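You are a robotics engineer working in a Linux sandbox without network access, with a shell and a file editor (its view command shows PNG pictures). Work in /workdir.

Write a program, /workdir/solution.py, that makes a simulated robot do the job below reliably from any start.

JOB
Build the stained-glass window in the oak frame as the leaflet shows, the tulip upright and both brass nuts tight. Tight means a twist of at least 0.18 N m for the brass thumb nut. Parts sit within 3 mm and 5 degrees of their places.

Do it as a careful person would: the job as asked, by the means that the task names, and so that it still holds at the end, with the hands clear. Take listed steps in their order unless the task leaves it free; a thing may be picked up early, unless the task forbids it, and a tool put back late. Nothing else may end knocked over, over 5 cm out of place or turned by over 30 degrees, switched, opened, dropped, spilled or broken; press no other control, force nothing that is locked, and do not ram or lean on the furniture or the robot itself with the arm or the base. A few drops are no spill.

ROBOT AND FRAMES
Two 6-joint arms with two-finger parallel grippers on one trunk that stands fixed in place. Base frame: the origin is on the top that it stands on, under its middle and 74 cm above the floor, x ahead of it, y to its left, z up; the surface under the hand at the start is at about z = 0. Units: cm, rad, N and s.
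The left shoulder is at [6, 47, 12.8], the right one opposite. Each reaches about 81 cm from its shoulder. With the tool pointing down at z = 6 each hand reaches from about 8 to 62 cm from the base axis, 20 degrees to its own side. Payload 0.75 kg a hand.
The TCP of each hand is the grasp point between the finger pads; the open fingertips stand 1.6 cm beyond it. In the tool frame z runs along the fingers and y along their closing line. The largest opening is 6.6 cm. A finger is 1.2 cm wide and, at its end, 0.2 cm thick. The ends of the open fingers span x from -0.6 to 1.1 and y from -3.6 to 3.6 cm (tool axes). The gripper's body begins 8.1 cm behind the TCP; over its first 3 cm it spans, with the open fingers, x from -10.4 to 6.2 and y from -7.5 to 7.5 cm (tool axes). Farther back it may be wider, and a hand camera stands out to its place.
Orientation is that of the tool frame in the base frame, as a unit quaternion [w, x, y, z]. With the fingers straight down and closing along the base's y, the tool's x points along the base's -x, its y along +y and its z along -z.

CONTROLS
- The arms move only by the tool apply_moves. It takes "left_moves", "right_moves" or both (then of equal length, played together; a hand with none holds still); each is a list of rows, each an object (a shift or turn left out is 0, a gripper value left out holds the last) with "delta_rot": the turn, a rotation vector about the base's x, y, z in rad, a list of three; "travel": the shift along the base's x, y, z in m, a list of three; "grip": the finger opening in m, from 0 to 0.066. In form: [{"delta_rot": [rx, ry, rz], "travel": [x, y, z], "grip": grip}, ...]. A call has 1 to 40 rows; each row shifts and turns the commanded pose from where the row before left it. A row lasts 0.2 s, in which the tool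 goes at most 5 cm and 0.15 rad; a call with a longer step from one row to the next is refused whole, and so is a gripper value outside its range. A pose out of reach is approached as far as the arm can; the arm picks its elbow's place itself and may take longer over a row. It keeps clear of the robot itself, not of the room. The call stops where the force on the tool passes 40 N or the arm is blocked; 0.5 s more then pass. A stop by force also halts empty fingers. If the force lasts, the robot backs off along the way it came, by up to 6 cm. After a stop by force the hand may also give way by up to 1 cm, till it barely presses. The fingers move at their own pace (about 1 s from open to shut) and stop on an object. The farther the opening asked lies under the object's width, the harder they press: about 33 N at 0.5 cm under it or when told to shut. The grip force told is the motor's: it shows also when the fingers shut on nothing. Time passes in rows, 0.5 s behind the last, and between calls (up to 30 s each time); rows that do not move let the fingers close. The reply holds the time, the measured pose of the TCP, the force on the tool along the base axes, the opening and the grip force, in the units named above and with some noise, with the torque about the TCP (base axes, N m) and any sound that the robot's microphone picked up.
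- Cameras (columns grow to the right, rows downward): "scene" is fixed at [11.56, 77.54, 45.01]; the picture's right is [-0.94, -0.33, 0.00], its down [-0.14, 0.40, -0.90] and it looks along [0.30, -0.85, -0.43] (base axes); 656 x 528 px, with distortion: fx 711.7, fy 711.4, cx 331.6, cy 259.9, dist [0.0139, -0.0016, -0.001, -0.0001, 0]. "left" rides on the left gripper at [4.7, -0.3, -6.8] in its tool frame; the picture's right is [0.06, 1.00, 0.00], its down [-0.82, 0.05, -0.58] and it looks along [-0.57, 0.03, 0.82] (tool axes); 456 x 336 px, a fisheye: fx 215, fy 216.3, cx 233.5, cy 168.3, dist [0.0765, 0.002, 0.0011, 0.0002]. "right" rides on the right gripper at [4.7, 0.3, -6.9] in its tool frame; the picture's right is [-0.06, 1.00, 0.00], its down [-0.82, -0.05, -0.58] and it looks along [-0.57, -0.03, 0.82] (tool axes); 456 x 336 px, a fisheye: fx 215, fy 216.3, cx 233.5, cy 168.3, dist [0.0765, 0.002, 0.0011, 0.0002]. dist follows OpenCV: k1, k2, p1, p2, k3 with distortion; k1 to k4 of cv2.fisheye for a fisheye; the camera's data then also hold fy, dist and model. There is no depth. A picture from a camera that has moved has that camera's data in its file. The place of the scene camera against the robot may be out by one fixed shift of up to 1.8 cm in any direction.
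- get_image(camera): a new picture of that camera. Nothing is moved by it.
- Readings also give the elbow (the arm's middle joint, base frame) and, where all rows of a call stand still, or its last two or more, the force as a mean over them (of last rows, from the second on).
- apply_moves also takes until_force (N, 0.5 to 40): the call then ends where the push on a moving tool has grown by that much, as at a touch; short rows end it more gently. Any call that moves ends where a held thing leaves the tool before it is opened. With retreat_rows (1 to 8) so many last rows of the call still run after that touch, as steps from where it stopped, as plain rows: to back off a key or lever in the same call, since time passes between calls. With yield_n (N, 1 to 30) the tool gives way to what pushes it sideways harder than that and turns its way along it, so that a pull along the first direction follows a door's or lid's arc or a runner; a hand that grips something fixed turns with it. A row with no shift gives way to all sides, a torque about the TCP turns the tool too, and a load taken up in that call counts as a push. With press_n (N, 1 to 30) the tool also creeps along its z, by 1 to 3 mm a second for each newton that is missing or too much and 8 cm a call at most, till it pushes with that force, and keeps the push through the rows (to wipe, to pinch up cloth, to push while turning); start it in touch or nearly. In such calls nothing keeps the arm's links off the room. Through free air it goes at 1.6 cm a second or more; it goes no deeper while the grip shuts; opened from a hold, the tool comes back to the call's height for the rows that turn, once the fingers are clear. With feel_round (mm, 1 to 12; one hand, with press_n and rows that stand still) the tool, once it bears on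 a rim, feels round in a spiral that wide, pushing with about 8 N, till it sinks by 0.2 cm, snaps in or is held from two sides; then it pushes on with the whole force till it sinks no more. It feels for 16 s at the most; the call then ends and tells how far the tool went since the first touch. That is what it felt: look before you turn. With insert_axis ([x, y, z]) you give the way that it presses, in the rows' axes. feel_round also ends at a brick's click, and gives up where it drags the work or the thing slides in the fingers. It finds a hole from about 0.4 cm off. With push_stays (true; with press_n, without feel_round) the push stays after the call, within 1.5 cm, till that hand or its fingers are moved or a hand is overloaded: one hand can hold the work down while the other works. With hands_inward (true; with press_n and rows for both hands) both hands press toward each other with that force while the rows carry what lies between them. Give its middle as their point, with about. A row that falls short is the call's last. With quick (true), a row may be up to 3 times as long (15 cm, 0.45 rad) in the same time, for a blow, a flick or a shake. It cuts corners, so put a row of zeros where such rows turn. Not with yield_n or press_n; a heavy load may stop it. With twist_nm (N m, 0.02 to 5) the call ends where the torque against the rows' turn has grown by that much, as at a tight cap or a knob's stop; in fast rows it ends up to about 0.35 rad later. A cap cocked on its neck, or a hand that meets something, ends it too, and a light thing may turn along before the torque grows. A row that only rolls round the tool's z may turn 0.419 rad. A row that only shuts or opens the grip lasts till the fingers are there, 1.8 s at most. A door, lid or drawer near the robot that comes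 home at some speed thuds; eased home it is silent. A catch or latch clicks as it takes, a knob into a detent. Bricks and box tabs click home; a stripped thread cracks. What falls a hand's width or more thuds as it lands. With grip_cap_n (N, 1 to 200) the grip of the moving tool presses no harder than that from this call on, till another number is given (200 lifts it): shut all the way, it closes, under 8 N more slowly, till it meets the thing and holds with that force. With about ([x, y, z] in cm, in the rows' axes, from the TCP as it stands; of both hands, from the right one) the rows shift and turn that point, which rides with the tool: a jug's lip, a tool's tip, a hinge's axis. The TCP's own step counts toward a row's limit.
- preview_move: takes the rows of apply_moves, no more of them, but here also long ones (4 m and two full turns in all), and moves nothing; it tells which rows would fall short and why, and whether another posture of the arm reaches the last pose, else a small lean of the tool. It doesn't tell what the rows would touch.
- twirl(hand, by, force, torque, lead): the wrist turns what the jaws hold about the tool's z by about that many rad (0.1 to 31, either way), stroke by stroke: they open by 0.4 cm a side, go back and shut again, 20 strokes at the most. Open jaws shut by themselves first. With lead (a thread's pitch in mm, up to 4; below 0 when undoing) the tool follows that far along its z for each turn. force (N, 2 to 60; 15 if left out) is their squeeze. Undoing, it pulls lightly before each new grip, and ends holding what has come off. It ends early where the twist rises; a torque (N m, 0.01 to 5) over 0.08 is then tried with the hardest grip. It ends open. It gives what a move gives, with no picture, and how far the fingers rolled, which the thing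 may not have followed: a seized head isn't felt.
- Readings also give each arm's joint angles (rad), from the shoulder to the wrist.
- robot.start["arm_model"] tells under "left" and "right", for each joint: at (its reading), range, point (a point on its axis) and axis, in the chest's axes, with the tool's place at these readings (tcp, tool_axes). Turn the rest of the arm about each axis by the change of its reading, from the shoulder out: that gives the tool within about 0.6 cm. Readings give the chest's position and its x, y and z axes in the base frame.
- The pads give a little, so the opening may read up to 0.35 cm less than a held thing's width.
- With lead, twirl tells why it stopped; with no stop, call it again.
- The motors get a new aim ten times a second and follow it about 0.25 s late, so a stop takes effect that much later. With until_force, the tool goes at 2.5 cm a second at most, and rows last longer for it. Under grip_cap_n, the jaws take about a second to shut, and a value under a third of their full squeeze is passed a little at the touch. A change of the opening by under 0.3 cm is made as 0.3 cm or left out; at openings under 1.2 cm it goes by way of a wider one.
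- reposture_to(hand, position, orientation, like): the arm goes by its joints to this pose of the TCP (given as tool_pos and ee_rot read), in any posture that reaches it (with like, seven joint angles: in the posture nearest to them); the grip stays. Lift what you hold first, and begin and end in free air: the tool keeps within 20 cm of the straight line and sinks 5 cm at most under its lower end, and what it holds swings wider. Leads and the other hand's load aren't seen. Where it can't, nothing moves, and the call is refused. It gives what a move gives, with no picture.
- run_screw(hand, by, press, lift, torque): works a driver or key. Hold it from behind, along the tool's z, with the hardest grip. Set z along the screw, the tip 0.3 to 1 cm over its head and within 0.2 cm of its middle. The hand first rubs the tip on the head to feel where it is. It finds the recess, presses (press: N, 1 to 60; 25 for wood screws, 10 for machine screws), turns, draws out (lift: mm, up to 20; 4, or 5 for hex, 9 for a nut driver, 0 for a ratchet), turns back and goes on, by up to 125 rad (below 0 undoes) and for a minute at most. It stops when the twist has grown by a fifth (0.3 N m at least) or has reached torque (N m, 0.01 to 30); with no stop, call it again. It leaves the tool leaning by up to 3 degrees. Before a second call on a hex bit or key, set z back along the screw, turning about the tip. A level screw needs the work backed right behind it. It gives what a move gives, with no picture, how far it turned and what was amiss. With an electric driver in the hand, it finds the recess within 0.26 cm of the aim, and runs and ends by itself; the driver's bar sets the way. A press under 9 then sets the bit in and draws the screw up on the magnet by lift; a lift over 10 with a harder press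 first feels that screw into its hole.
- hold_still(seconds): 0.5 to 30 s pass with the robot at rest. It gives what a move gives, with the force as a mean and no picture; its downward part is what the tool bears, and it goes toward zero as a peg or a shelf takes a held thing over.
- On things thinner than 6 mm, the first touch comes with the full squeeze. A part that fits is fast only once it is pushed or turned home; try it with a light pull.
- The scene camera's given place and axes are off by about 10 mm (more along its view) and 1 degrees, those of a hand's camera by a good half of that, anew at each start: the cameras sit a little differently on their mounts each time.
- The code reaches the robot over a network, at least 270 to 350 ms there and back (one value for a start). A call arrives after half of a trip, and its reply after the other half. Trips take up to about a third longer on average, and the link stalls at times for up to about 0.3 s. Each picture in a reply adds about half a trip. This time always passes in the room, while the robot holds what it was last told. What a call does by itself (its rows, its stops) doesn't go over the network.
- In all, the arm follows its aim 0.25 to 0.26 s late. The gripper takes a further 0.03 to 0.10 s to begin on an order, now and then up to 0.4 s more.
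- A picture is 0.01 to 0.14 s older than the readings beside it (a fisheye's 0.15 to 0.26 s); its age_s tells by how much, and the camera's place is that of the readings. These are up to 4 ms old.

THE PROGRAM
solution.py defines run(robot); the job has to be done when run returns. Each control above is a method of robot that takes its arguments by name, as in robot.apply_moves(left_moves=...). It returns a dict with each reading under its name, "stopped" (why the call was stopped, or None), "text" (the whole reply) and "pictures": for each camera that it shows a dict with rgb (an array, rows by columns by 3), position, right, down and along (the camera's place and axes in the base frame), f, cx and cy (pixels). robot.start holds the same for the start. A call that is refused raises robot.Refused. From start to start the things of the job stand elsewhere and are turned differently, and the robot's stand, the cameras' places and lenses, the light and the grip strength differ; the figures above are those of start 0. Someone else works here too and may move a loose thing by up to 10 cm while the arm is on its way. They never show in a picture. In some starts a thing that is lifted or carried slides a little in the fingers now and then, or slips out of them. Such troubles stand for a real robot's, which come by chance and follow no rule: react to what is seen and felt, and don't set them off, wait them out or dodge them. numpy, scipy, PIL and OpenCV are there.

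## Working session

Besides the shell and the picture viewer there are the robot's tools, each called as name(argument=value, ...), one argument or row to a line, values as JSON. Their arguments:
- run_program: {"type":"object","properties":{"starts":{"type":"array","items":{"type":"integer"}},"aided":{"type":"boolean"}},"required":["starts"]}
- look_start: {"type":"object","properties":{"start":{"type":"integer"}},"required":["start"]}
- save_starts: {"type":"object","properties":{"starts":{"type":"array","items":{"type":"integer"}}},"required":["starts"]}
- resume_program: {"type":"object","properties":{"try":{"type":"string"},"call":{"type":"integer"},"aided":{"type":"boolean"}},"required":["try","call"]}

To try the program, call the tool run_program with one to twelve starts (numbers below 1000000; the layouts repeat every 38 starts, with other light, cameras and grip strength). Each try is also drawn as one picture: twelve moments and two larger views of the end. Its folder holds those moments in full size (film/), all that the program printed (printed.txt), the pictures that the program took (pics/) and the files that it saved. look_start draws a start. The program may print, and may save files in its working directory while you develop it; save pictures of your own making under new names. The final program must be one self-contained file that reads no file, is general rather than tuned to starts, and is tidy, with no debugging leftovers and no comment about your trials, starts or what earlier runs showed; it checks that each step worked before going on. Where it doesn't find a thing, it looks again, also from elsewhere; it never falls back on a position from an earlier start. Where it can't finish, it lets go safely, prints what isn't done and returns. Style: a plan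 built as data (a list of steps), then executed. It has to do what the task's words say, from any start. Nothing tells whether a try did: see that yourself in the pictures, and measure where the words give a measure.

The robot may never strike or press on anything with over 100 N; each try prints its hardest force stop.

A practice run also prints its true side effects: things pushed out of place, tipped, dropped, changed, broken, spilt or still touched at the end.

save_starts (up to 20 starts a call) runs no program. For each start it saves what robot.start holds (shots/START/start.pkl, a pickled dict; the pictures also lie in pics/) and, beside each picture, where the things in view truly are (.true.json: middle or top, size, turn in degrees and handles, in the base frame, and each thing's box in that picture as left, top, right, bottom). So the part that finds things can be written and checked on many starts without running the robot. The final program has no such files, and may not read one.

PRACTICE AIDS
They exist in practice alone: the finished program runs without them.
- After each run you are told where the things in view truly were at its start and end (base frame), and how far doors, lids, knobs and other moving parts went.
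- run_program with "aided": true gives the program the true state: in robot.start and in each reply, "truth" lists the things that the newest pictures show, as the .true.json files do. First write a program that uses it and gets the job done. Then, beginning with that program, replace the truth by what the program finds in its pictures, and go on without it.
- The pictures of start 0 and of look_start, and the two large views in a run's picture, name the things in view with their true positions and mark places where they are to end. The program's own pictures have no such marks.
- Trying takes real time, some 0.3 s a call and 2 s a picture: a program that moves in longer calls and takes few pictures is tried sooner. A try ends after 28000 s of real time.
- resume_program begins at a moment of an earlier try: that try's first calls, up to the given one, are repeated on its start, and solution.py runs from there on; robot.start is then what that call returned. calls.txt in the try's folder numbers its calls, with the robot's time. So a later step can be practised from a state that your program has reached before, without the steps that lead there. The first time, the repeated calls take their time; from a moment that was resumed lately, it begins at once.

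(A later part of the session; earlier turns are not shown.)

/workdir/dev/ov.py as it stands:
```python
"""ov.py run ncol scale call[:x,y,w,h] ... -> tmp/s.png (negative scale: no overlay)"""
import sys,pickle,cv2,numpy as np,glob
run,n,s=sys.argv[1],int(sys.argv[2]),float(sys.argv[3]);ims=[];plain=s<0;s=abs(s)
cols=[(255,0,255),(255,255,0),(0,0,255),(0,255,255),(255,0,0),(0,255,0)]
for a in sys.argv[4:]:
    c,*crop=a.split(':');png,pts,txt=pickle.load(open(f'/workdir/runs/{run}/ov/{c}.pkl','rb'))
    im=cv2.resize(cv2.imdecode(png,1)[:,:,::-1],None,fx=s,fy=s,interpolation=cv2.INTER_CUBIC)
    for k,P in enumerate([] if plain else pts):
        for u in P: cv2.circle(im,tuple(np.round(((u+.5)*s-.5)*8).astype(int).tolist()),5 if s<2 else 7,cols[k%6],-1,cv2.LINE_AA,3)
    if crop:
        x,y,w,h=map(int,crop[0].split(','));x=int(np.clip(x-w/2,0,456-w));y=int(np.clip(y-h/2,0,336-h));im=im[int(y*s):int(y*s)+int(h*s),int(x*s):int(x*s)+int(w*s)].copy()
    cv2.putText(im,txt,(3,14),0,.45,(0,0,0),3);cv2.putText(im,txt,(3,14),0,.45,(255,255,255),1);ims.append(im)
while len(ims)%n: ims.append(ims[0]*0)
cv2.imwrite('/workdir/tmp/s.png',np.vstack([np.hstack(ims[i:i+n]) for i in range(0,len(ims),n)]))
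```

run_program(
  starts=[380,383,384,386,389,392,393,399,401,406,411,413],
  aided=true,
)

```text
start 380: the program ran to its end; ended at 2358 s after 821 calls; force stops 0; side effects: none; picture: runs/020_start380/film.png
truly, at the start (base frame, cm): oak frame middle [36.8, -0.3, 11.0], turned -92.0 degrees; long lead strip middle [47.7, -19.9, 10.0], turned -90.0 degrees; long lead strip middle [47.7, -25.8, 10.0], turned -90.0 degrees; short lead strip middle [28.1, 8.2, 0.6], turned 92.0 degrees; short lead strip middle [19.1, -16.3, 0.6], turned -165.0 degrees; short lead strip middle [19.7, -3.6, 0.6], turned 44.0 degrees; blue pane middle [38.2, 26.2, 4.6], turned -79.0 degrees; leaf pane middle [28.3, 33.1, 4.6], turned -79.0 degrees; blue pane middle [20.0, 31.6, 4.6], turned -79.0 degrees; amber pane middle [29.9, 24.7, 4.6], turned -79.0 degrees; tulip pane middle [21.5, 23.1, 4.6], turned -79.0 degrees; amber pane middle [36.7, 34.7, 4.6], turned -79.0 degrees; top rail middle [37.4, -31.0, 1.8], turned 0.0 degrees; brass thumb nut middle [27.7, -39.6, 1.5], turned 78.0 degrees; brass thumb nut middle [14.2, -4.8, 1.5], turned 6.0 degrees; strip board middle [37.4, -25.0, 1.9], turned -90.0 degrees
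truly, at the end (base frame, cm): oak frame middle [36.9, -0.3, 11.0], turned -92.0 degrees; long lead strip middle [37.0, 2.9, 10.0], turned -92.0 degrees; long lead strip middle [36.7, -3.5, 10.0], turned -92.0 degrees; short lead strip middle [37.1, 6.0, 11.3], turned -92.0 degrees; short lead strip middle [36.7, -6.7, 11.3], turned 88.0 degrees; short lead strip middle [36.9, -0.3, 11.3], turned 88.0 degrees; blue pane middle [37.0, 6.0, 7.2], turned -92.0 degrees; leaf pane middle [36.8, -0.3, 7.2], turned 88.0 degrees; blue pane middle [36.6, -6.7, 7.2], turned 88.0 degrees; amber pane middle [37.1, 6.1, 15.4], turned -92.0 degrees; tulip pane middle [36.9, -0.4, 15.4], turned -92.0 degrees; amber pane middle [36.7, -6.8, 15.4], turned 88.0 degrees; top rail middle [36.9, -0.3, 19.7], turned -91.0 degrees; brass thumb nut middle [36.5, -10.8, 22.2], turned -65.0 degrees; brass thumb nut middle [37.2, 10.1, 22.2], turned 45.0 degrees; burr shaft middle [41.5, 52.5, 7.5], turned -90.0 degrees
done 14 t=2358 cpu=84 ['4@328:a pose is out of reach']

start 383: the program ran to its end; ended at 2050 s after 740 calls; force stops 0; side effects: none; picture: runs/020_start383/film.png
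truly, at the start (base frame, cm): oak frame middle [24.5, -4.6, 11.0], turned -98.0 degrees; long lead strip middle [45.3, -26.1, 10.0], turned -90.0 degrees; long lead strip middle [45.3, -32.0, 10.0], turned -90.0 degrees; short lead strip middle [9.2, -12.7, 0.6], turned 178.0 degrees; short lead strip middle [39.8, -35.3, 1.4], turned -90.0 degrees; short lead strip middle [13.0, -18.8, 0.6], turned -130.0 degrees; blue pane middle [41.7, 15.1, 4.6], turned -91.0 degrees; leaf pane middle [33.4, 23.9, 4.6], turned -91.0 degrees; blue pane middle [24.9, 24.1, 4.6], turned -91.0 degrees; amber pane middle [33.3, 15.3, 4.6], turned -91.0 degrees; tulip pane middle [24.8, 15.5, 4.6], turned -91.0 degrees; amber pane middle [41.9, 23.7, 4.6], turned -91.0 degrees; top rail middle [35.3, -44.2, 1.0], turned -6.0 degrees; brass thumb nut middle [23.3, -37.2, 2.3], turned 160.0 degrees; brass thumb nut middle [50.2, -18.0, 1.5], turned -178.0 degrees; pane rack middle [33.3, 19.6, 1.0], turned -91.0 degrees
truly, at the end (base frame, cm): oak frame middle [24.4, -4.6, 11.0], turned -98.0 degrees; long lead strip middle [24.0, -7.8, 10.0], turned 81.0 degrees; long lead strip middle [24.9, -1.5, 10.0], turned 82.0 degrees; short lead strip middle [25.3, 1.7, 11.3], turned 82.0 degrees; short lead strip middle [23.5, -11.0, 11.3], turned -98.0 degrees; short lead strip middle [24.5, -4.6, 11.3], turned 82.0 degrees; blue pane middle [25.4, 1.7, 7.2], turned 82.0 degrees; leaf pane middle [24.5, -4.6, 7.2], turned 82.0 degrees; blue pane middle [23.5, -11.0, 7.2], turned -98.0 degrees; amber pane middle [25.3, 1.8, 15.4], turned 82.0 degrees; tulip pane middle [24.5, -4.6, 15.4], turned -99.0 degrees; amber pane middle [23.5, -11.0, 15.4], turned 81.0 degrees; top rail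 middle [24.5, -4.7, 19.7], turned 82.0 degrees; brass thumb nut middle [26.0, 5.7, 22.2], turned -80.0 degrees; brass thumb nut middle [22.9, -15.0, 22.2], turned -53.0 degrees; burr shaft middle [36.5, 47.5, 7.5], turned -90.0 degrees
done 14 t=2050 cpu=73 []

start 384: the program ran to its end; ended at 1379 s after 508 calls; force stops 2, the hardest at 55 N; side effects: none; picture: runs/020_start384/film.png
truly, at the start (base frame, cm): oak frame middle [33.2, -3.3, 11.0], turned 89.0 degrees; long lead strip middle [38.2, -28.7, 10.0], turned -93.0 degrees; long lead strip middle [37.9, -34.6, 10.0], turned -93.0 degrees; short lead strip middle [46.6, -11.1, 0.6], turned -53.0 degrees; short lead strip middle [33.7, -32.7, 1.4], turned 118.0 degrees; short lead strip middle [18.3, -23.9, 0.5], turned 178.0 degrees; blue pane middle [40.7, 19.9, 4.6], turned -81.0 degrees; leaf pane middle [30.9, 27.0, 4.6], turned -81.0 degrees; blue pane middle [22.5, 25.7, 4.6], turned -81.0 degrees; amber pane middle [32.3, 18.5, 4.6], turned -81.0 degrees; tulip pane middle [23.9, 17.2, 4.6], turned -81.0 degrees; amber pane middle [39.3, 28.4, 4.6], turned -81.0 degrees; top rail middle [24.5, -47.9, 1.4], turned 52.0 degrees; brass thumb nut middle [19.4, -15.4, 1.5], turned -87.0 degrees; brass thumb nut middle [45.7, -0.2, 1.5], turned -47.0 degrees; pane rack middle [31.6, 22.8, 1.0], turned -81.0 degrees
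truly, at the end (base frame, cm): oak frame middle [33.2, -3.3, 11.0], turned 89.0 degrees; long lead strip middle [33.1, -6.5, 10.0], turned 89.0 degrees; long lead strip middle [33.2, -0.1, 10.0], turned -91.0 degrees; short lead strip middle [33.2, -3.3, 11.3], turned 89.0 degrees; short lead strip middle [33.0, -9.8, 11.3], turned 88.0 degrees; short lead strip middle [18.3, -23.9, 0.5], turned 178.0 degrees; blue pane middle [33.3, 3.0, 7.2], turned 89.0 degrees; leaf pane middle [33.2, -3.3, 7.2], turned 89.0 degrees; blue pane middle [33.0, -9.8, 7.2], turned 89.0 degrees; amber pane middle [32.3, 18.6, 4.6], turned -81.0 degrees; tulip pane middle [23.9, 17.2, 4.6], turned -81.0 degrees; amber pane middle [39.3, 28.4, 4.6], turned -81.0 degrees; top rail middle [25.6, -47.3, 1.4], turned 53.0 degrees; brass thumb nut middle [19.4, -15.4, 1.5], turned -87.0 degrees; brass thumb nut middle [45.7, -0.2, 1.5], turned -47.0 degrees; burr shaft middle [41.5, 47.5, 7.5], turned -90.0 degrees
done 7 t=1379 cpu=104 ['5@299:the short strip has slipped out of the fingers', '7@392:the short strip is not seen where it was', '7@401:no hand can bring the short strip to its place', '7@420:the fingers missed the short strip', '7@453:no hand can bring the short strip to its place', '7@462:the short strip is not seen where it was', '7@476:the fingers do not get round the short strip', '7@494:the fingers missed the short strip']

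start 386: the program ran to its end; ended at 2020 s after 786 calls; force stops 0; side effects: none; picture: runs/020_start386/film.png
truly, at the start (base frame, cm): oak frame middle [27.7, -3.0, 11.0], turned 18.0 degrees; long lead strip middle [42.5, -22.2, 10.0], turned -92.0 degrees; long lead strip middle [42.3, -28.1, 10.0], turned -92.0 degrees; short lead strip middle [53.4, -8.3, 0.6], turned -91.0 degrees; short lead strip middle [22.3, -15.1, 0.6], turned -155.0 degrees; short lead strip middle [36.1, -26.9, 1.4], turned -6.0 degrees; blue pane middle [34.9, 20.4, 4.6], turned -96.0 degrees; leaf pane middle [27.3, 29.8, 4.6], turned -96.0 degrees; blue pane middle [18.8, 30.7, 4.6], turned -96.0 degrees; amber pane middle [26.4, 21.2, 4.6], turned -96.0 degrees; tulip pane middle [18.0, 22.1, 4.6], turned -96.0 degrees; amber pane middle [35.7, 28.9, 4.6], turned -96.0 degrees; top rail middle [30.1, -42.2, 1.0], turned -169.0 degrees; brass thumb nut middle [59.9, -17.4, 1.5], turned 20.0 degrees; brass thumb nut middle [60.6, -2.9, 1.5], turned 144.0 degrees; pane rack middle [26.8, 25.5, 1.0], turned -96.0 degrees
truly, at the end (base frame, cm): oak frame middle [27.7, -3.1, 11.0], turned 19.0 degrees; long lead strip middle [24.6, -4.2, 10.0], turned 19.0 degrees; long lead strip middle [30.7, -2.1, 10.0], turned 20.0 degrees; short lead strip middle [27.7, -3.1, 11.3], turned 19.0 degrees; short lead strip middle [21.6, -5.2, 11.3], turned -162.0 degrees; short lead strip middle [33.7, -1.1, 11.3], turned -161.0 degrees; blue pane middle [21.6, -5.2, 7.2], turned 19.0 degrees; leaf pane middle [27.7, -3.1, 7.2], turned 18.0 degrees; blue pane middle [33.8, -1.0, 7.2], turned 19.0 degrees; amber pane middle [33.7, -1.1, 15.4], turned -161.0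 degrees; tulip pane middle [27.7, -3.1, 15.4], turned -161.0 degrees; amber pane middle [21.7, -5.2, 15.4], turned 18.0 degrees; top rail middle [27.6, -3.2, 19.8], turned -161.0 degrees; brass thumb nut middle [17.8, -6.5, 22.2], turned 79.0 degrees; brass thumb nut middle [69.3, -3.7, 1.5], turned 131.0 degrees; burr shaft middle [41.5, 52.5, 7.5], turned -90.0 degrees
done 13 t=2020 cpu=81 ['13@733:the brass nut is not seen where it was', '13@749:the fingers missed the brass nut', '13@764:the fingers missed the brass nut', '13@769:no hand can bring the brass nut to its place', '13@773:no hand can bring the brass nut to its place', '13@777:no hand can bring the brass nut to its place', '13@781:no hand can bring the brass nut to its place', '13@785:no hand can bring the brass nut to its place']

start 389: the program ran to its end; ended at 2642 s after 1117 calls; force stops 0; side effects: none; picture: runs/020_start389/film.png
truly, at the start (base frame, cm): oak frame middle [43.3, -17.2, 11.0], turned -11.0 degrees; long lead strip middle [41.4, -31.0, 10.0], turned -92.0 degrees; long lead strip middle [41.2, -36.9, 10.0], turned -92.0 degrees; short lead strip middle [48.0, -40.3, 0.6], turned 84.0 degrees; short lead strip middle [50.5, -33.5, 0.6], turned -22.0 degrees; short lead strip middle [22.1, -5.1, 0.6], turned 79.0 degrees; blue pane middle [31.2, 11.1, 4.6], turned -86.0 degrees; leaf pane middle [22.1, 19.1, 4.6], turned -86.0 degrees; blue pane middle [13.6, 18.5, 4.6], turned -86.0 degrees; amber pane middle [22.7, 10.5, 4.6], turned -86.0 degrees; tulip pane middle [14.2, 9.9, 4.6], turned -86.0 degrees; amber pane middle [30.6, 19.7, 4.6], turned -86.0 degrees; top rail middle [17.5, -24.5, 1.0], turned -97.0 degrees; brass thumb nut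 middle [18.4, -47.6, 1.5], turned 14.0 degrees; brass thumb nut middle [32.5, -42.0, 2.3], turned -91.0 degrees; strip board middle [31.0, -35.9, 1.9], turned -92.0 degrees
truly, at the end (base frame, cm): oak frame middle [43.3, -17.2, 11.0], turned -11.0 degrees; long lead strip middle [46.4, -17.8, 10.0], turned -12.0 degrees; long lead strip middle [40.1, -16.6, 10.0], turned -11.0 degrees; short lead strip middle [48.0, -40.3, 0.6], turned 84.0 degrees; short lead strip middle [50.5, -33.5, 0.6], turned -22.0 degrees; short lead strip middle [22.1, -5.1, 0.6], turned 79.0 degrees; blue pane middle [49.7, -18.4, 7.2], turned 168.0 degrees; leaf pane middle [43.3, -17.2, 7.2], turned -12.0 degrees; blue pane middle [35.7, 1.5, 3.8], turned -162.0 degrees; amber pane middle [22.7, 10.5, 4.6], turned -86.0 degrees; tulip pane middle [14.2, 9.9, 4.6], turned -86.0 degrees; amber pane middle [30.6, 19.7, 4.6], turned -86.0 degrees; top rail middle [17.5, -24.5, 1.0], turned -97.0 degrees; brass thumb nut middle [18.4, -47.6, 1.5], turned 14.0 degrees; brass thumb nut middle [32.3, -42.1, 2.3], turned -92.0 degrees; burr shaft middle [41.5, 42.5, 7.5], turned -90.0 degrees
done 4 t=2642 cpu=77 ['4@336:the blue pane does not go in', '4@445:the blue pane does not go in', '4@557:the blue pane does not go in', '4@672:the blue pane does not go in', '4@783:the blue pane does not go in', '4@896:the blue pane does not go in', '4@1005:the blue pane does not go in', '4@1109:the blue pane does not go in']

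start 392: the program ran to its end; ended at 5763 s after 2391 calls; force stops 0; side effects: none; picture: runs/020_start392/film.png
truly, at the start (base frame, cm): oak frame middle [20.1, -5.1, 11.0], turned 10.0 degrees; long lead strip middle [44.9, -40.1, 10.0], turned -116.0 degrees; long lead strip middle [42.3, -45.4, 10.0], turned -116.0 degrees; short lead strip middle [13.2, -16.8, 0.6], turned 12.0 degrees; short lead strip middle [40.4, -35.4, 1.4], turned -102.0 degrees; short lead strip middle [46.3, -10.6, 0.6], turned -119.0 degrees; blue pane middle [41.4, 9.9, 4.6], turned -87.0 degrees; leaf pane middle [32.5, 18.1, 4.6], turned -87.0 degrees; blue pane middle [24.0, 17.6, 4.6], turned -87.0 degrees; amber pane middle [32.9, 9.5, 4.6], turned -87.0 degrees; tulip pane middle [24.4, 9.0, 4.6], turned -87.0 degrees; amber pane middle [41.0, 18.5, 4.6], turned -87.0 degrees; top rail middle [27.9, -52.8, 1.4], turned -168.0 degrees; brass thumb nut middle [41.9, -1.5, 1.5], turned -44.0 degrees; brass thumb nut middle [1.4, -24.3, 1.5], turned -163.0 degrees; pane rack middle [32.7, 13.8, 1.0], turned -87.0 degrees
truly, at the end (base frame, cm): oak frame middle [20.2, -5.2, 11.0], turned 10.0 degrees; long lead strip middle [17.0, -5.8, 10.0], turned 10.0 degrees; long lead strip middle [23.3, -4.7, 10.0], turned 11.0 degrees; short lead strip middle [26.5, -4.1, 11.3], turned 10.0 degrees; short lead strip middle [20.2, -5.2, 11.3], turned 10.0 degrees; short lead strip middle [13.8, -6.3, 11.3], turned 10.0 degrees; blue pane middle [26.5, -4.1, 7.2], turned -170.0 degrees; leaf pane middle [20.2, -5.2, 7.2], turned 10.0 degrees; blue pane middle [13.8, -6.3, 7.2], turned 10.0 degrees; amber pane middle [13.8, -6.4, 15.4], turned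 10.0 degrees; tulip pane middle [20.1, -5.2, 15.4], turned 10.0 degrees; amber pane middle [26.4, -4.1, 15.4], turned -169.0 degrees; top rail middle [20.2, -5.3, 19.7], turned -170.0 degrees; brass thumb nut middle [30.4, -3.4, 22.2], turned -88.0 degrees; brass thumb nut middle [9.9, -7.1, 22.2], turned -169.0 degrees; burr shaft middle [36.5, 42.5, 7.5], turned -90.0 degrees
done 14 t=5763 cpu=134 ['2@327:the blue pane does not go in', '2@450:the blue pane does not go in', '2@583:the blue pane does not go in', '2@711:the blue pane does not go in', '2@835:the blue pane does not go in', '2@970:the blue pane does not go in', '6@1406:the short strip does not go in', '6@1495:a pose is out of reach']

start 393: the program ran to its end; ended at 1680 s after 638 calls; force stops 0; side effects: none; picture: runs/020_start393/film.png
truly, at the start (base frame, cm): oak frame middle [34.0, -5.6, 11.0], turned -174.0 degrees; long lead strip middle [50.5, -26.9, 10.0], turned -99.0 degrees; long lead strip middle [49.7, -32.7, 10.0], turned -99.0 degrees; short lead strip middle [18.9, 6.9, 0.6], turned 27.0 degrees; short lead strip middle [18.2, -21.3, 0.6], turned 46.0 degrees; short lead strip middle [37.5, -17.1, 0.6], turned 172.0 degrees; blue pane middle [39.3, 26.1, 4.6], turned -75.0 degrees; leaf pane middle [28.8, 32.1, 4.6], turned -75.0 degrees; blue pane middle [20.6, 29.9, 4.6], turned -75.0 degrees; amber pane middle [31.1, 23.8, 4.6], turned -75.0 degrees; tulip pane middle [22.9, 21.6, 4.6], turned -75.0 degrees; amber pane middle [37.0, 34.4, 4.6], turned -75.0 degrees; top rail middle [32.9, -40.3, 1.4], turned -28.0 degrees; brass thumb nut middle [37.1, 5.5, 1.5], turned -95.0 degrees; brass thumb nut middle [44.3, -16.9, 1.5], turned -69.0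 degrees; pane rack middle [30.0, 28.0, 1.0], turned -75.0 degrees
truly, at the end (base frame, cm): oak frame middle [34.0, -5.6, 11.0], turned -174.0 degrees; long lead strip middle [30.9, -6.0, 10.0], turned 6.0 degrees; long lead strip middle [37.2, -5.3, 10.0], turned 6.0 degrees; short lead strip middle [18.9, 6.9, 0.6], turned 27.0 degrees; short lead strip middle [18.2, -21.3, 0.6], turned 46.0 degrees; short lead strip middle [37.5, -17.1, 0.6], turned 172.0 degrees; blue pane middle [39.3, 26.1, 4.6], turned -75.0 degrees; leaf pane middle [41.2, -11.2, 2.0], turned 96.0 degrees; blue pane middle [27.6, -6.4, 7.2], turned 7.0 degrees; amber pane middle [31.1, 23.8, 4.6], turned -75.0 degrees; tulip pane middle [22.9, 21.6, 4.6], turned -75.0 degrees; amber pane middle [37.0, 34.4, 4.6], turned -75.0 degrees; top rail middle [32.9, -40.2, 1.4], turned -28.0 degrees; brass thumb nut middle [37.1, 5.5, 1.5], turned -95.0 degrees; brass thumb nut middle [44.3, -16.9, 1.5], turned -69.0 degrees; burr shaft middle [41.5, 52.5, 7.5], turned -90.0 degrees
done 3 t=1680 cpu=77 ['3@308:the leaf pane does not go in', '3@430:the leaf pane does not go in', '3@533:the leaf pane has stuck above its place', '3@539:the leaf pane is not seen where it was', '3@571:no hand can bring the leaf pane to its place', '3@603:no hand can bring the leaf pane to its place', '3@611:no hand can bring the leaf pane to its place', '3@637:no hand can bring the leaf pane to its place']

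start 399: the program ran to its end; ended at 2233 s after 833 calls; force stops 0; side effects: none; picture: runs/020_start399/film.png
truly, at the start (base frame, cm): oak frame middle [42.8, -12.6, 11.0], turned 15.0 degrees; long lead strip middle [38.4, -26.4, 10.0], turned -91.0 degrees; long lead strip middle [38.3, -32.3, 10.0], turned -91.0 degrees; short lead strip middle [16.7, -18.1, 0.6], turned -155.0 degrees; short lead strip middle [9.8, -10.8, 0.6], turned -101.0 degrees; short lead strip middle [13.4, -27.9, 0.6], turned 66.0 degrees; blue pane middle [33.5, 14.5, 4.6], turned -82.0 degrees; leaf pane middle [23.9, 21.8, 4.6], turned -82.0 degrees; blue pane middle [15.5, 20.6, 4.6], turned -82.0 degrees; amber pane middle [25.1, 13.3, 4.6], turned -82.0 degrees; tulip pane middle [16.7, 12.1, 4.6], turned -82.0 degrees; amber pane middle [32.3, 23.0, 4.6], turned -82.0 degrees; top rail middle [34.5, -44.1, 1.0], turned 171.0 degrees; brass thumb nut middle [47.3, 2.8, 1.5], turned -71.0 degrees; brass thumb nut middle [43.9, -25.3, 1.5], turned 65.0 degrees; strip board middle [28.1, -31.4, 1.9], turned -91.0 degrees
truly, at the end (base frame, cm): oak frame middle [42.8, -12.7, 11.0], turned 14.0 degrees; long lead strip middle [39.7, -13.5, 10.0], turned 14.0 degrees; long lead strip middle [45.9, -11.9, 10.0], turned 14.0 degrees; short lead strip middle [36.6, -14.3, 11.3], turned -165.0 degrees; short lead strip middle [49.0, -11.1, 11.3], turned -166.0 degrees; short lead strip middle [42.8, -12.7, 11.3], turned -166.0 degrees; blue pane middle [36.6, -14.3, 7.2], turned -165.0 degrees; leaf pane middle [42.8, -12.7, 7.2], turned 15.0 degrees; blue pane middle [49.0, -11.1, 7.2], turned -166.0 degrees; amber pane middle [36.6, -14.3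, 15.4], turned -165.0 degrees; tulip pane middle [42.8, -12.7, 15.4], turned -166.0 degrees; amber pane middle [49.1, -11.1, 15.4], turned 15.0 degrees; top rail middle [42.8, -12.6, 19.7], turned 14.0 degrees; brass thumb nut middle [52.9, -10.1, 22.2], turned -76.0 degrees; brass thumb nut middle [32.7, -15.3, 22.2], turned -153.0 degrees; burr shaft middle [36.5, 47.5, 7.5], turned -90.0 degrees
done 14 t=2233 cpu=78 []

start 401: the program ran to its end; ended at 4581 s after 1848 calls; force stops 128, the hardest at 57 N; side effects: none; picture: runs/020_start401/film.png
truly, at the start (base frame, cm): oak frame middle [19.1, -9.0, 11.0], turned 178.0 degrees; long lead strip middle [55.1, -24.3, 10.0], turned -89.0 degrees; long lead strip middle [55.2, -30.2, 10.0], turned -89.0 degrees; short lead strip middle [30.9, -25.0, 1.1], turned 51.0 degrees; short lead strip middle [15.8, 1.7, 0.6], turned 69.0 degrees; short lead strip middle [44.5, -11.7, 0.6], turned 69.0 degrees; blue pane middle [41.9, 16.1, 4.6], turned -114.0 degrees; leaf pane middle [37.6, 27.4, 4.6], turned -114.0 degrees; blue pane middle [29.8, 30.8, 4.6], turned -114.0 degrees; amber pane middle [34.1, 19.5, 4.6], turned -114.0 degrees; tulip pane middle [26.4, 23.0, 4.6], turned -114.0 degrees; amber pane middle [45.4, 23.9, 4.6], turned -114.0 degrees; top rail middle [50.1, -39.1, 1.0], turned 179.0 degrees; brass thumb nut middle [38.3, -32.0, 2.3], turned -165.0 degrees; brass thumb nut middle [36.4, -4.7, 1.5], turned 127.0 degrees; strip board middle [44.9, -29.7, 1.9], turned -89.0 degrees
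truly, at the end (base frame, cm): oak frame middle [19.2, -10.0, 11.0], turned -179.0 degrees; long lead strip middle [16.0, -10.0, 10.0], turned -179.0 degrees; long lead strip middle [22.4, -9.9, 10.0], turned 1.0 degrees; short lead strip middle [19.2, -10.0, 11.3], turned -179.0 degrees; short lead strip middle [25.5, -9.8, 11.3], turned 2.0 degrees; short lead strip middle [12.9, -10.0, 11.3], turned -179.0 degrees; blue pane middle [25.5, -9.8, 7.2], turned 1.0 degrees; leaf pane middle [19.2, -10.0, 7.2], turned -179.0 degrees; blue pane middle [12.9, -10.0, 7.2], turned -179.0 degrees; amber pane middle [12.9, -10.1, 15.4], turned -180.0 degrees; tulip pane middle [19.2, -10.0, 15.4], turned 1.0 degrees; amber pane middle [25.5, -9.8, 15.4], turned 2.0 degrees; top rail middle [19.2, -10.0, 19.8], turned 1.0 degrees; brass thumb nut middle [38.3, -32.0, 2.3], turned -165.0 degrees; brass thumb nut middle [8.8, -10.1, 22.2], turned 134.0 degrees; burr shaft middle [41.5, 47.5, 7.5], turned -90.0 degrees
done 12 t=4581 cpu=123 ['0@330:the long strip does not go in', '11@864:the fingers missed the top rail', '11@896:the top rail jams', '12@1159:the nut does not get tight', '12@1245:the nut does not get tight', '12@1362:the nut does not get tight', '12@1470:the nut does not get tight', '12@1552:the nut does not get tight']

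start 406: the program ran to its end; ended at 2367 s after 834 calls; force stops 0; side effects: none; picture: runs/020_start406/film.png
truly, at the start (base frame, cm): oak frame middle [37.4, 0.3, 11.0], turned -82.0 degrees; long lead strip middle [49.0, -24.2, 10.0], turned -80.0 degrees; long lead strip middle [50.0, -30.1, 10.0], turned -80.0 degrees; short lead strip middle [23.5, -3.1, 0.6], turned -105.0 degrees; short lead strip middle [14.3, -5.5, 0.6], turned -71.0 degrees; short lead strip middle [25.6, -30.1, 0.5], turned -79.0 degrees; blue pane middle [44.7, 28.3, 4.6], turned -63.0 degrees; leaf pane middle [33.2, 32.1, 4.6], turned -63.0 degrees; blue pane middle [25.6, 28.2, 4.6], turned -63.0 degrees; amber pane middle [37.1, 24.4, 4.6], turned -63.0 degrees; tulip pane middle [29.5, 20.6, 4.6], turned -63.0 degrees; amber pane middle [40.8, 35.9, 4.6], turned -63.0 degrees; top rail middle [37.0, -43.2, 1.4], turned 170.0 degrees; brass thumb nut middle [51.7, -1.6, 1.5], turned -88.0 degrees; brass thumb nut middle [54.3, -7.0, 1.5], turned 118.0 degrees; strip board middle [39.8, -31.1, 1.9], turned -80.0 degrees
truly, at the end (base frame, cm): oak frame middle [37.4, 0.3, 11.0], turned -82.0 degrees; long lead strip middle [37.8, -2.9, 10.0], turned -82.0 degrees; long lead strip middle [37.0, 3.4, 10.0], turned 98.0 degrees; short lead strip middle [38.3, -6.1, 11.3], turned 98.0 degrees; short lead strip middle [37.4, 0.3, 11.3], turned -82.0 degrees; short lead strip middle [36.6, 6.7, 11.3], turned -82.0 degrees; blue pane middle [38.2, -6.1, 7.2], turned -82.0 degrees; leaf pane middle [37.4, 0.3, 7.2], turned 97.0 degrees; blue pane middle [36.6, 6.6, 7.2], turned 97.0 degrees; amber pane middle [36.6, 6.6, 15.4], turned 97.0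 degrees; tulip pane middle [37.4, 0.3, 15.4], turned -82.0 degrees; amber pane middle [38.3, -6.1, 15.4], turned 98.0 degrees; top rail middle [37.3, 0.2, 19.7], turned -82.0 degrees; brass thumb nut middle [38.8, -10.1, 22.2], turned -92.0 degrees; brass thumb nut middle [36.0, 10.6, 22.2], turned 110.0 degrees; burr shaft middle [41.5, 52.5, 7.5], turned -90.0 degrees
done 14 t=2367 cpu=97 ['7@340:the short strip is not seen where it was', '7@353:the short strip is not seen where it was', '11@555:the top rail jams', '12@656:a pose is out of reach']

start 411: the program ran to its end; ended at 1998 s after 771 calls; force stops 0; side effects: none; picture: runs/020_start411/film.png
truly, at the start (base frame, cm): oak frame middle [24.5, -6.1, 11.0], turned 177.0 degrees; long lead strip middle [43.3, -21.2, 10.0], turned -87.0 degrees; long lead strip middle [43.7, -27.1, 10.0], turned -87.0 degrees; short lead strip middle [51.3, -28.8, 0.6], turned -45.0 degrees; short lead strip middle [44.3, 3.2, 0.6], turned 22.0 degrees; short lead strip middle [28.4, -30.5, 1.4], turned -154.0 degrees; blue pane middle [29.8, 16.6, 4.6], turned -80.0 degrees; leaf pane middle [19.9, 23.6, 4.6], turned -80.0 degrees; blue pane middle [11.5, 22.1, 4.6], turned -80.0 degrees; amber pane middle [21.4, 15.1, 4.6], turned -80.0 degrees; tulip pane middle [13.0, 13.7, 4.6], turned -80.0 degrees; amber pane middle [28.3, 25.1, 4.6], turned -80.0 degrees; top rail middle [36.5, -37.9, 1.4], turned -11.0 degrees; brass thumb nut middle [13.7, -22.4, 1.5], turned 141.0 degrees; brass thumb nut middle [44.7, -3.1, 1.5], turned -22.0 degrees; strip board middle [33.4, -27.0, 1.9], turned -87.0 degrees
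truly, at the end (base frame, cm): oak frame middle [24.5, -6.0, 11.0], turned 177.0 degrees; long lead strip middle [27.7, -6.2, 10.0], turned -3.0 degrees; long lead strip middle [21.3, -5.9, 10.0], turned -3.0 degrees; short lead strip middle [31.0, -6.3, 11.3], turned 177.0 degrees; short lead strip middle [18.1, -5.7, 11.3], turned 177.0 degrees; short lead strip middle [24.6, -6.0, 11.3], turned 177.0 degrees; blue pane middle [31.0, -6.4, 7.2], turned 177.0 degrees; leaf pane middle [24.5, -6.1, 7.2], turned 177.0 degrees; blue pane middle [18.1, -5.7, 7.2], turned 177.0 degrees; amber pane middle [30.9, -6.3, 15.4], turned 177.0 degrees; tulip pane middle [24.6, -6.0, 15.4], turned 177.0 degrees; amber pane middle [18.1, -5.7, 15.4], turned 177.0 degrees; top rail middle [24.6, -6.0, 19.8], turned -3.0 degrees; brass thumb nut middle [35.0, -6.6, 22.8], turned -25.0 degrees; brass thumb nut middle [44.7, -3.1, 1.5], turned -22.0 degrees; burr shaft middle [41.5, 52.5, 7.5], turned -90.0 degrees
done 12 t=1998 cpu=98 ['6@423:the short strip does not go in', '12@749:a pose is out of reach', '12@752:a pose is out of reach', '12@755:a pose is out of reach', '12@758:a pose is out of reach', '12@761:a pose is out of reach', '12@764:a pose is out of reach', '12@767:a pose is out of reach']

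start 413: the program ran to its end; ended at 3610 s after 1333 calls; force stops 0; side effects: none; picture: runs/020_start413/film.png
truly, at the start (base frame, cm): oak frame middle [28.9, -3.8, 11.0], turned -157.0 degrees; long lead strip middle [38.7, -21.8, 10.0], turned -90.0 degrees; long lead strip middle [38.7, -27.7, 10.0], turned -90.0 degrees; short lead strip middle [29.5, -18.4, 0.6], turned 2.0 degrees; short lead strip middle [45.0, -24.1, 0.6], turned 100.0 degrees; short lead strip middle [31.5, -39.2, 0.6], turned -79.0 degrees; blue pane middle [27.4, 23.0, 4.6], turned -68.0 degrees; leaf pane middle [16.3, 27.7, 4.6], turned -68.0 degrees; amber pane middle [19.6, 19.7, 4.6], turned -68.0 degrees; tulip pane middle [11.7, 16.5, 4.6], turned -68.0 degrees; amber pane middle [24.1, 30.9, 4.6], turned -68.0 degrees; top rail middle [31.2, -32.3, 1.8], turned 180.0 degrees; brass thumb nut middle [48.5, -11.5, 1.5], turned 10.0 degrees; brass thumb nut middle [47.6, -34.1, 1.5], turned 122.0 degrees; strip board middle [28.5, -27.0, 1.9], turned -90.0 degrees; pane rack middle [17.9, 23.7, 1.0], turned -68.0 degrees
truly, at the end (base frame, cm): oak frame middle [28.8, -3.1, 11.0], turned -155.0 degrees; long lead strip middle [25.9, -4.4, 10.0], turned 25.0 degrees; long lead strip middle [31.6, -1.7, 10.0], turned 25.0 degrees; short lead strip middle [34.5, -0.4, 11.3], turned 25.0 degrees; short lead strip middle [28.8, -3.0, 11.3], turned 25.0 degrees; short lead strip middle [23.0, -5.7, 11.3], turned -155.0 degrees; blue pane middle [23.0, -5.7, 7.2], turned -155.0 degrees; leaf pane middle [28.8, -3.0, 7.2], turned 25.0 degrees; blue pane middle [34.5, -0.4, 7.2], turned 25.0 degrees; amber pane middle [34.5, -0.4, 15.4], turned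 25.0 degrees; tulip pane middle [28.8, -3.0, 15.4], turned 25.0 degrees; amber pane middle [23.0, -5.7, 15.4], turned 25.0 degrees; top rail middle [28.7, -3.1, 19.7], turned -155.0 degrees; brass thumb nut middle [38.3, 1.3, 22.2], turned 31.0 degrees; brass thumb nut middle [19.3, -7.4, 22.2], turned 12.0 degrees; burr shaft middle [36.5, 52.5, 7.5], turned -90.0 degrees
done 14 t=3610 cpu=106 ['9@505:the tulip pane is not seen where it was', '13@940:the nut does not get tight', '13@1029:the nut does not get tight', '13@1108:the nut does not get tight', '13@1182:the nut does not get tight', '13@1279:the nut does not get tight']
```

```bash
cd /workdir; cd runs; awk '/^STEP 4/,/TROUBLE/' 020_start389/log.txt | cut -c1-150 | head -90
```

```text
STEP 4 blue pane
CK 199 4 t=522 cpu=36
  pic 199 r  oa0.74 lo0.77 lo0.73 le0.73 le0.71 le0.18 le0.21 le0.10 le0.09 le0.09 le0.10 le0.10 le0.05
  reach 200 blue pane [13.96 18.69  4.6 ] left w 0.4 open 2.4 cost 25.43 askew [0. 0. 0.] misses 0
  pic 204 l  pa0.83 bl0.82
  pic 206 l  pa0.83 bl0.86
  shut 208 0.29 lean 30 [-0.   -0.    0.02  0.   -0.06 -0.  ]
    held-err 210 [0.43 0.12 0.01] tilt 0 1
  hold 210 0.29 [-0.03  0.01 -0.03  0.05 -0.1   0.12]
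 HANDOVER 210
  pic 210 l  bl0.69 bl0.68
    held-err 213 [0.46 0.26 0.11] tilt 16 16
  hold 213 0.29 [-0.05  0.01 -0.07  0.08  0.4   0.12]
  reach 213 blue pane [31.06 -0.32 18.85] right w 0.4 open 2.4 cost 24.23 askew [0. 0. 0.] misses 0
  pic 213 l  bl0.78
    held-err 217 [0.46 0.44 0.07] tilt 16 16
  pic 217 r  bl0.63
    held-err 219 [0.33 0.44 0.09] tilt 16 16
  pic 219 r  bl0.44
  shut 221 0.29 lean 25 [-0.02  0.    0.17 -0.   -0.53 -0.  ]
    held-err 224 [0.32 0.32 0.11] tilt 16 16
  hold 224 0.29 [-0.03 -0.   -0.18  0.   -0.53  0.  ]
CK 224 (4, 'held') t=581 cpu=38
  pic 224 r  bl0.44 bl0.44
    held-err 229 [0.63 0.34 0.22] tilt 1 1
  hold 229 0.29 [ -2.32   0.05   1.91 117.86  -0.26 134.72]
  pic 229 r  bl0.63 bl0.62
    held-err 230 [0.32 0.43 0.15] tilt 1 3
 over 230 release 9.5 watch True lean 40 frame-err [0.47 0.32]
  pic 230 l  oa0.71 oa0.69 lo0.82 lo0.90 bl0.31
    at 231 -0.15 [ 0.   -0.01] z [16.67 16.64] F [-0.13  0.46  2.09]
    held-err 232 [0.31 0.4  0.19] tilt 3 0
  hold 232 0.29 [ -2.33   0.05   1.91 118.41  -0.32 134.29]
  pic 232 r  bl0.64 bl0.67
    held-err 233 [0.29 0.4  0.21] tilt 3 0
  pic 233 l  oa0.70 oa0.69 lo0.83 lo0.89 bl0.20
    at 234 -0.03 [-0.12 -0.11] z [16.05 16.05] F [-0.27 -1.57  0.06]
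    at 235 -0.01 [-0.06 -0.06] z [16.36 16.37] F [0.16 0.53 2.82]
    at 236 -0.24 [-0.08 -0.06] z [16.   15.88] F [1.41 4.89 8.95]
    at 237 0.01 [-0.01 -0.02] z [16.63 16.61] F [-2.59 -5.4  -3.44]
    at 238 0.01 [0.12 0.12] z [16.3  16.31] F [0.36 0.65 2.37]
    at 239 -0.01 [0.07 0.07] z [16.4  16.41] F [0.29 0.31 2.25]
    at 240 -0.32 [-0.27 -0.21] z [16.   15.88] F [0.59 3.14 9.47]
    at 241 -0.01 [-0.07 -0.04] z [16.68 16.65] F [-2.68 -5.31 -3.95]
    at 242 0.02 [0.1  0.07] z [16.5 16.5] F [0.31 0.49 2.36]
    at 243 0.01 [-0.17 -0.16] z [16.32 16.32] F [0.09 0.46 2.21]
    at 244 -0.07 [-0.08 -0.07] z [16.19 16.19] F [ 0.14 -0.1   2.13]
    at 245 -0.26 [-0.04 -0.04] z [15.99 15.89] F [2.23 5.03 7.65]
    at 246 0.06 [0.04 0.03] z [16.45 16.49] F [-2.46 -5.06 -3.62]
    at 247 -0.1 [0.04 0.02] z [16.35 16.35] F [-0.41  0.77  2.18]
    at 248 0.05 [0.1 0.1] z [16.23 16.23] F [0.64 1.05 2.39]
    at 249 -0.35 [-0.16 -0.15] z [15.98 15.87] F [1.34 3.7  9.13]
    at 250 0.03 [-0.06 -0.07] z [16.65 16.64] F [-2.62 -5.57 -3.66]
    at 251 0.04 [0.05 0.05] z [16.67 16.67] F [0.21 1.05 2.25]
    held-err 252 [0.32 0.39 0.29] tilt 3 0
  hold 252 0.29 [ -2.37   0.05   1.91 119.65  -0.3  133.23]
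  pic 252 r  bl0.62 bl0.68
    held-err 253 [0.28 0.4  0.35] tilt 3 1
  pic 253 l  oa0.70 oa0.68 lo0.83 lo0.88 bl0.17
    at 254 -0.1 [-0.03 -0.01] z [16.29 16.27] F [0.35 0.68 2.16]
    at 255 -0.32 [-0.12 -0.1 ] z [15.98 15.89] F [0.12 2.01 8.64]
    at 256 0.05 [-0.07 -0.02] z [16.54 16.56] F [-2.8  -5.49 -3.54]
    at 257 -0.03 [-0.01 -0.02] z [16.52 16.51] F [-0.12  0.41  2.48]
    at 258 0.08 [-0.01 -0.03] z [16.19 16.21] F [0.39 0.79 2.33]
    at 259 -0.26 [-0.15 -0.15] z [15.97 15.85] F [0.56 1.5  7.78]
    at 260 0.06 [-0.09 -0.08] z [16.51 16.51] F [-0.06  0.03 -3.94]
    at 261 -0.07 [0.24 0.23] z [16.41 16.39] F [0.1  0.8  2.43]
    at 262 -0.0 [-0.07 -0.06] z [16.32 16.31] F [-0.1   0.41  2.1 ]
    at 263 -0.03 [0.09 0.09] z [16.25 16.27] F [0.16 0.69 2.01]
    at 264 -0.29 [-0.03 -0.02] z [15.97 15.88] F [2.07 5.5  7.33]
    at 265 0.03 [0.03 0.06] z [16.52 16.52] F [-2.03 -3.59 -3.67]
    at 266 -0.1 [0.04 0.01] z [16.56 16.55] F [0.32 0.74 1.9 ]
    at 267 -0.11 [-0.08 -0.11] z [16.4  16.39] F [0.25 0.48 1.98]
    at 268 -0.23 [-0.17 -0.14] z [15.97 15.92] F [2.43 5.87 5.9 ]
    at 269 -0.02 [-0.21 -0.18] z [16.61 16.62] F [-2.33 -5.09 -3.14]
    at 270 0.01 [0.01 0.02] z [16.59 16.56] F [-0.23  0.56  2.52]
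    held-err 271 [0.24 0.39 0.3 ] tilt 5 0
  hold 271 0.29 [  -2.36    0.05    1.89 -119.78    0.34 -133.08]
  pic 271 r  bl0.64 bl0.65
    held-err 272 [0.21 0.4  0.31] tilt 5 0
  pic 272 l  oa0.70 oa0.68 lo0.83 lo0.90 bl0.15
    at 273 0.15 [0.02 0.04] z [16.33 16.32] F [0.23 0.55 2.39]
    at 274 -0.23 [-0.11 -0.08] z [15.98 15.89] F [0.33 1.15 7.59]
    at 275 0.15 [-0.04 -0.01] z [16.56 16.58] F [-2.56 -4.85 -3.24]
    at 276 -0.17 [0.07 0.04] z [16.43 16.43] F [0.15 0.85 2.37]
    at 277 -0.42 [-0.08 -0.06] z [16.06 15.95] F [1.44 4.01 9.74]
    at 278 -0.07 [0.09 0.12] z [16.5 16.5] F [-1.95 -4.19 -3.46]
    at 279 0.04 [-0.1  -0.12] z [16.46 16.46] F [0.29 0.54 1.97]
    at 280 -0.37 [-0.2 -0.2] z [15.99 15.86] F [0.63 3.01 8.8 ]
    at 281 0.11 [-0.15 -0.12] z [16.52 16.53] F [-1.38 -3.04 -3.86]
```

```bash
cd /workdir/runs; for d in 020_*; do echo $d $(stat -c %y $d/ck_*.pkl | sort | sed -n '1p;$p' | cut -c12-19) end $(stat -c %y $d/log.txt | cut -c12-19) pics $(ls $d/ov | wc -l) $(tail -1 $d/calls.txt | cut -c1-40); done; du -sh .; df -h /workdir | tail -1; grep -h CK 020_start380/log.txt | while read a n r; do echo -n "$n $(stat -c %y 020_start380/ck_$n.pkl | cut -c12-16) ${r##*t=}; "; done; echo; grep -h CK 020_start392/log.txt | tail -22| while read a n r; do echo -n "$n $(stat -c %y 020_start392/ck_$n.pkl | cut -c12-16) ${r##*t=}; "; done
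```

```text
020_start380 19:43:58 20:38:02 end 20:46:54 pics 171 821 2358.1 s apply_moves
020_start383 19:44:02 20:29:01 end 20:38:19 pics 150 740 2050.1 s apply_moves
020_start384 19:43:50 20:14:28 end 20:14:32 pics 131 508 1379.2 s apply_moves
020_start386 19:43:17 20:36:33 end 20:36:44 pics 176 786 2019.5 s apply_moves
020_start389 19:44:00 21:01:39 end 21:02:30 pics 164 1117 2642.1 s apply_moves
020_start392 19:43:40 22:24:33 end 22:36:13 pics 322 2391 5763.0 s apply_moves
020_start393 19:43:57 20:27:37 end 20:27:48 pics 119 638 1679.5 s apply_moves
020_start399 19:43:08 20:36:39 end 20:47:53 pics 159 833 2233.0 s apply_moves
020_start401 19:43:40 22:08:54 end 22:09:00 pics 262 1848 4581.2 s apply_moves
020_start406 19:43:04 20:40:10 end 20:49:04 pics 180 834 2366.9 s apply_moves
020_start411 19:42:52 20:36:42 end 20:36:53 pics 168 771 1997.5 s apply_moves
020_start413 19:42:55 21:34:44 end 21:39:03 pics 244 1333 3610.2 s apply_moves
3.9G	.
/dev/vda        252G  6.1G   76G   8% /
25 19:43 74 cpu=17; 35 19:44 112 cpu=18; 54 19:46 156 cpu=20; 67 19:46 190 cpu=21; 203 19:54 522 cpu=26; 230 19:56 600 cpu=29; 258 19:58 691 cpu=33; 270 19:59 728 cpu=35; 301 20:01 814 cpu=37; 313 20:02 849 cpu=39; 328 20:03 892 cpu=40; 356 20:05 968 cpu=42; 383 20:08 1046 cpu=45; 395 20:08 1082 cpu=47; 411 20:10 1120 cpu=49; 424 20:10 1160 cpu=50; 452 20:12 1235 cpu=53; 464 20:13 1273 cpu=56; 484 20:15 1327 cpu=58; 495 20:15 1351 cpu=59; 515 20:17 1405 cpu=62; 527 20:18 1442 cpu=63; 546 20:19 1488 cpu=65; 558 20:20 1523 cpu=66; 580 20:22 1579 cpu=68; 591 20:22 1608 cpu=70; 615 20:24 1672 cpu=73; 627 20:25 1707 cpu=74; 645 20:26 1749 cpu=76; 717 20:35 2010 cpu=78; 730 20:36 2046 cpu=79; 748 20:38 2090 cpu=81; 
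1495 21:23 3552 cpu=84; 1495 21:23 3552 cpu=84; 1596 21:29 3803 cpu=88; 1596 21:29 3803 cpu=88; 1613 21:30 3835 cpu=90; 1624 21:31 3866 cpu=92; 1722 21:38 4100 cpu=96; 1734 21:38 4126 cpu=97; 1832 21:45 4356 cpu=102; 1844 21:45 4386 cpu=103; 1967 21:55 4668 cpu=109; 2008 21:58 4756 cpu=112; 2029 22:00 4801 cpu=113; 2040 22:01 4828 cpu=115; 2056 22:02 4866 cpu=117; 2067 22:03 4894 cpu=118; 2072 22:03 4908 cpu=119; 2077 22:04 4921 cpu=119; 2093 22:05 4957 cpu=121; 2228 22:17 5295 cpu=125; 2241 22:18 5323 cpu=126; 2319 22:24 5506 cpu=130; 
```

```bash
cd /workdir; python3 dev/ov.py 020_start389 2 2 232:228,150,300,240 233:228,168,300,240 271:228,150,300,240 272:228,168,300,240
```

```text
(no output)
```

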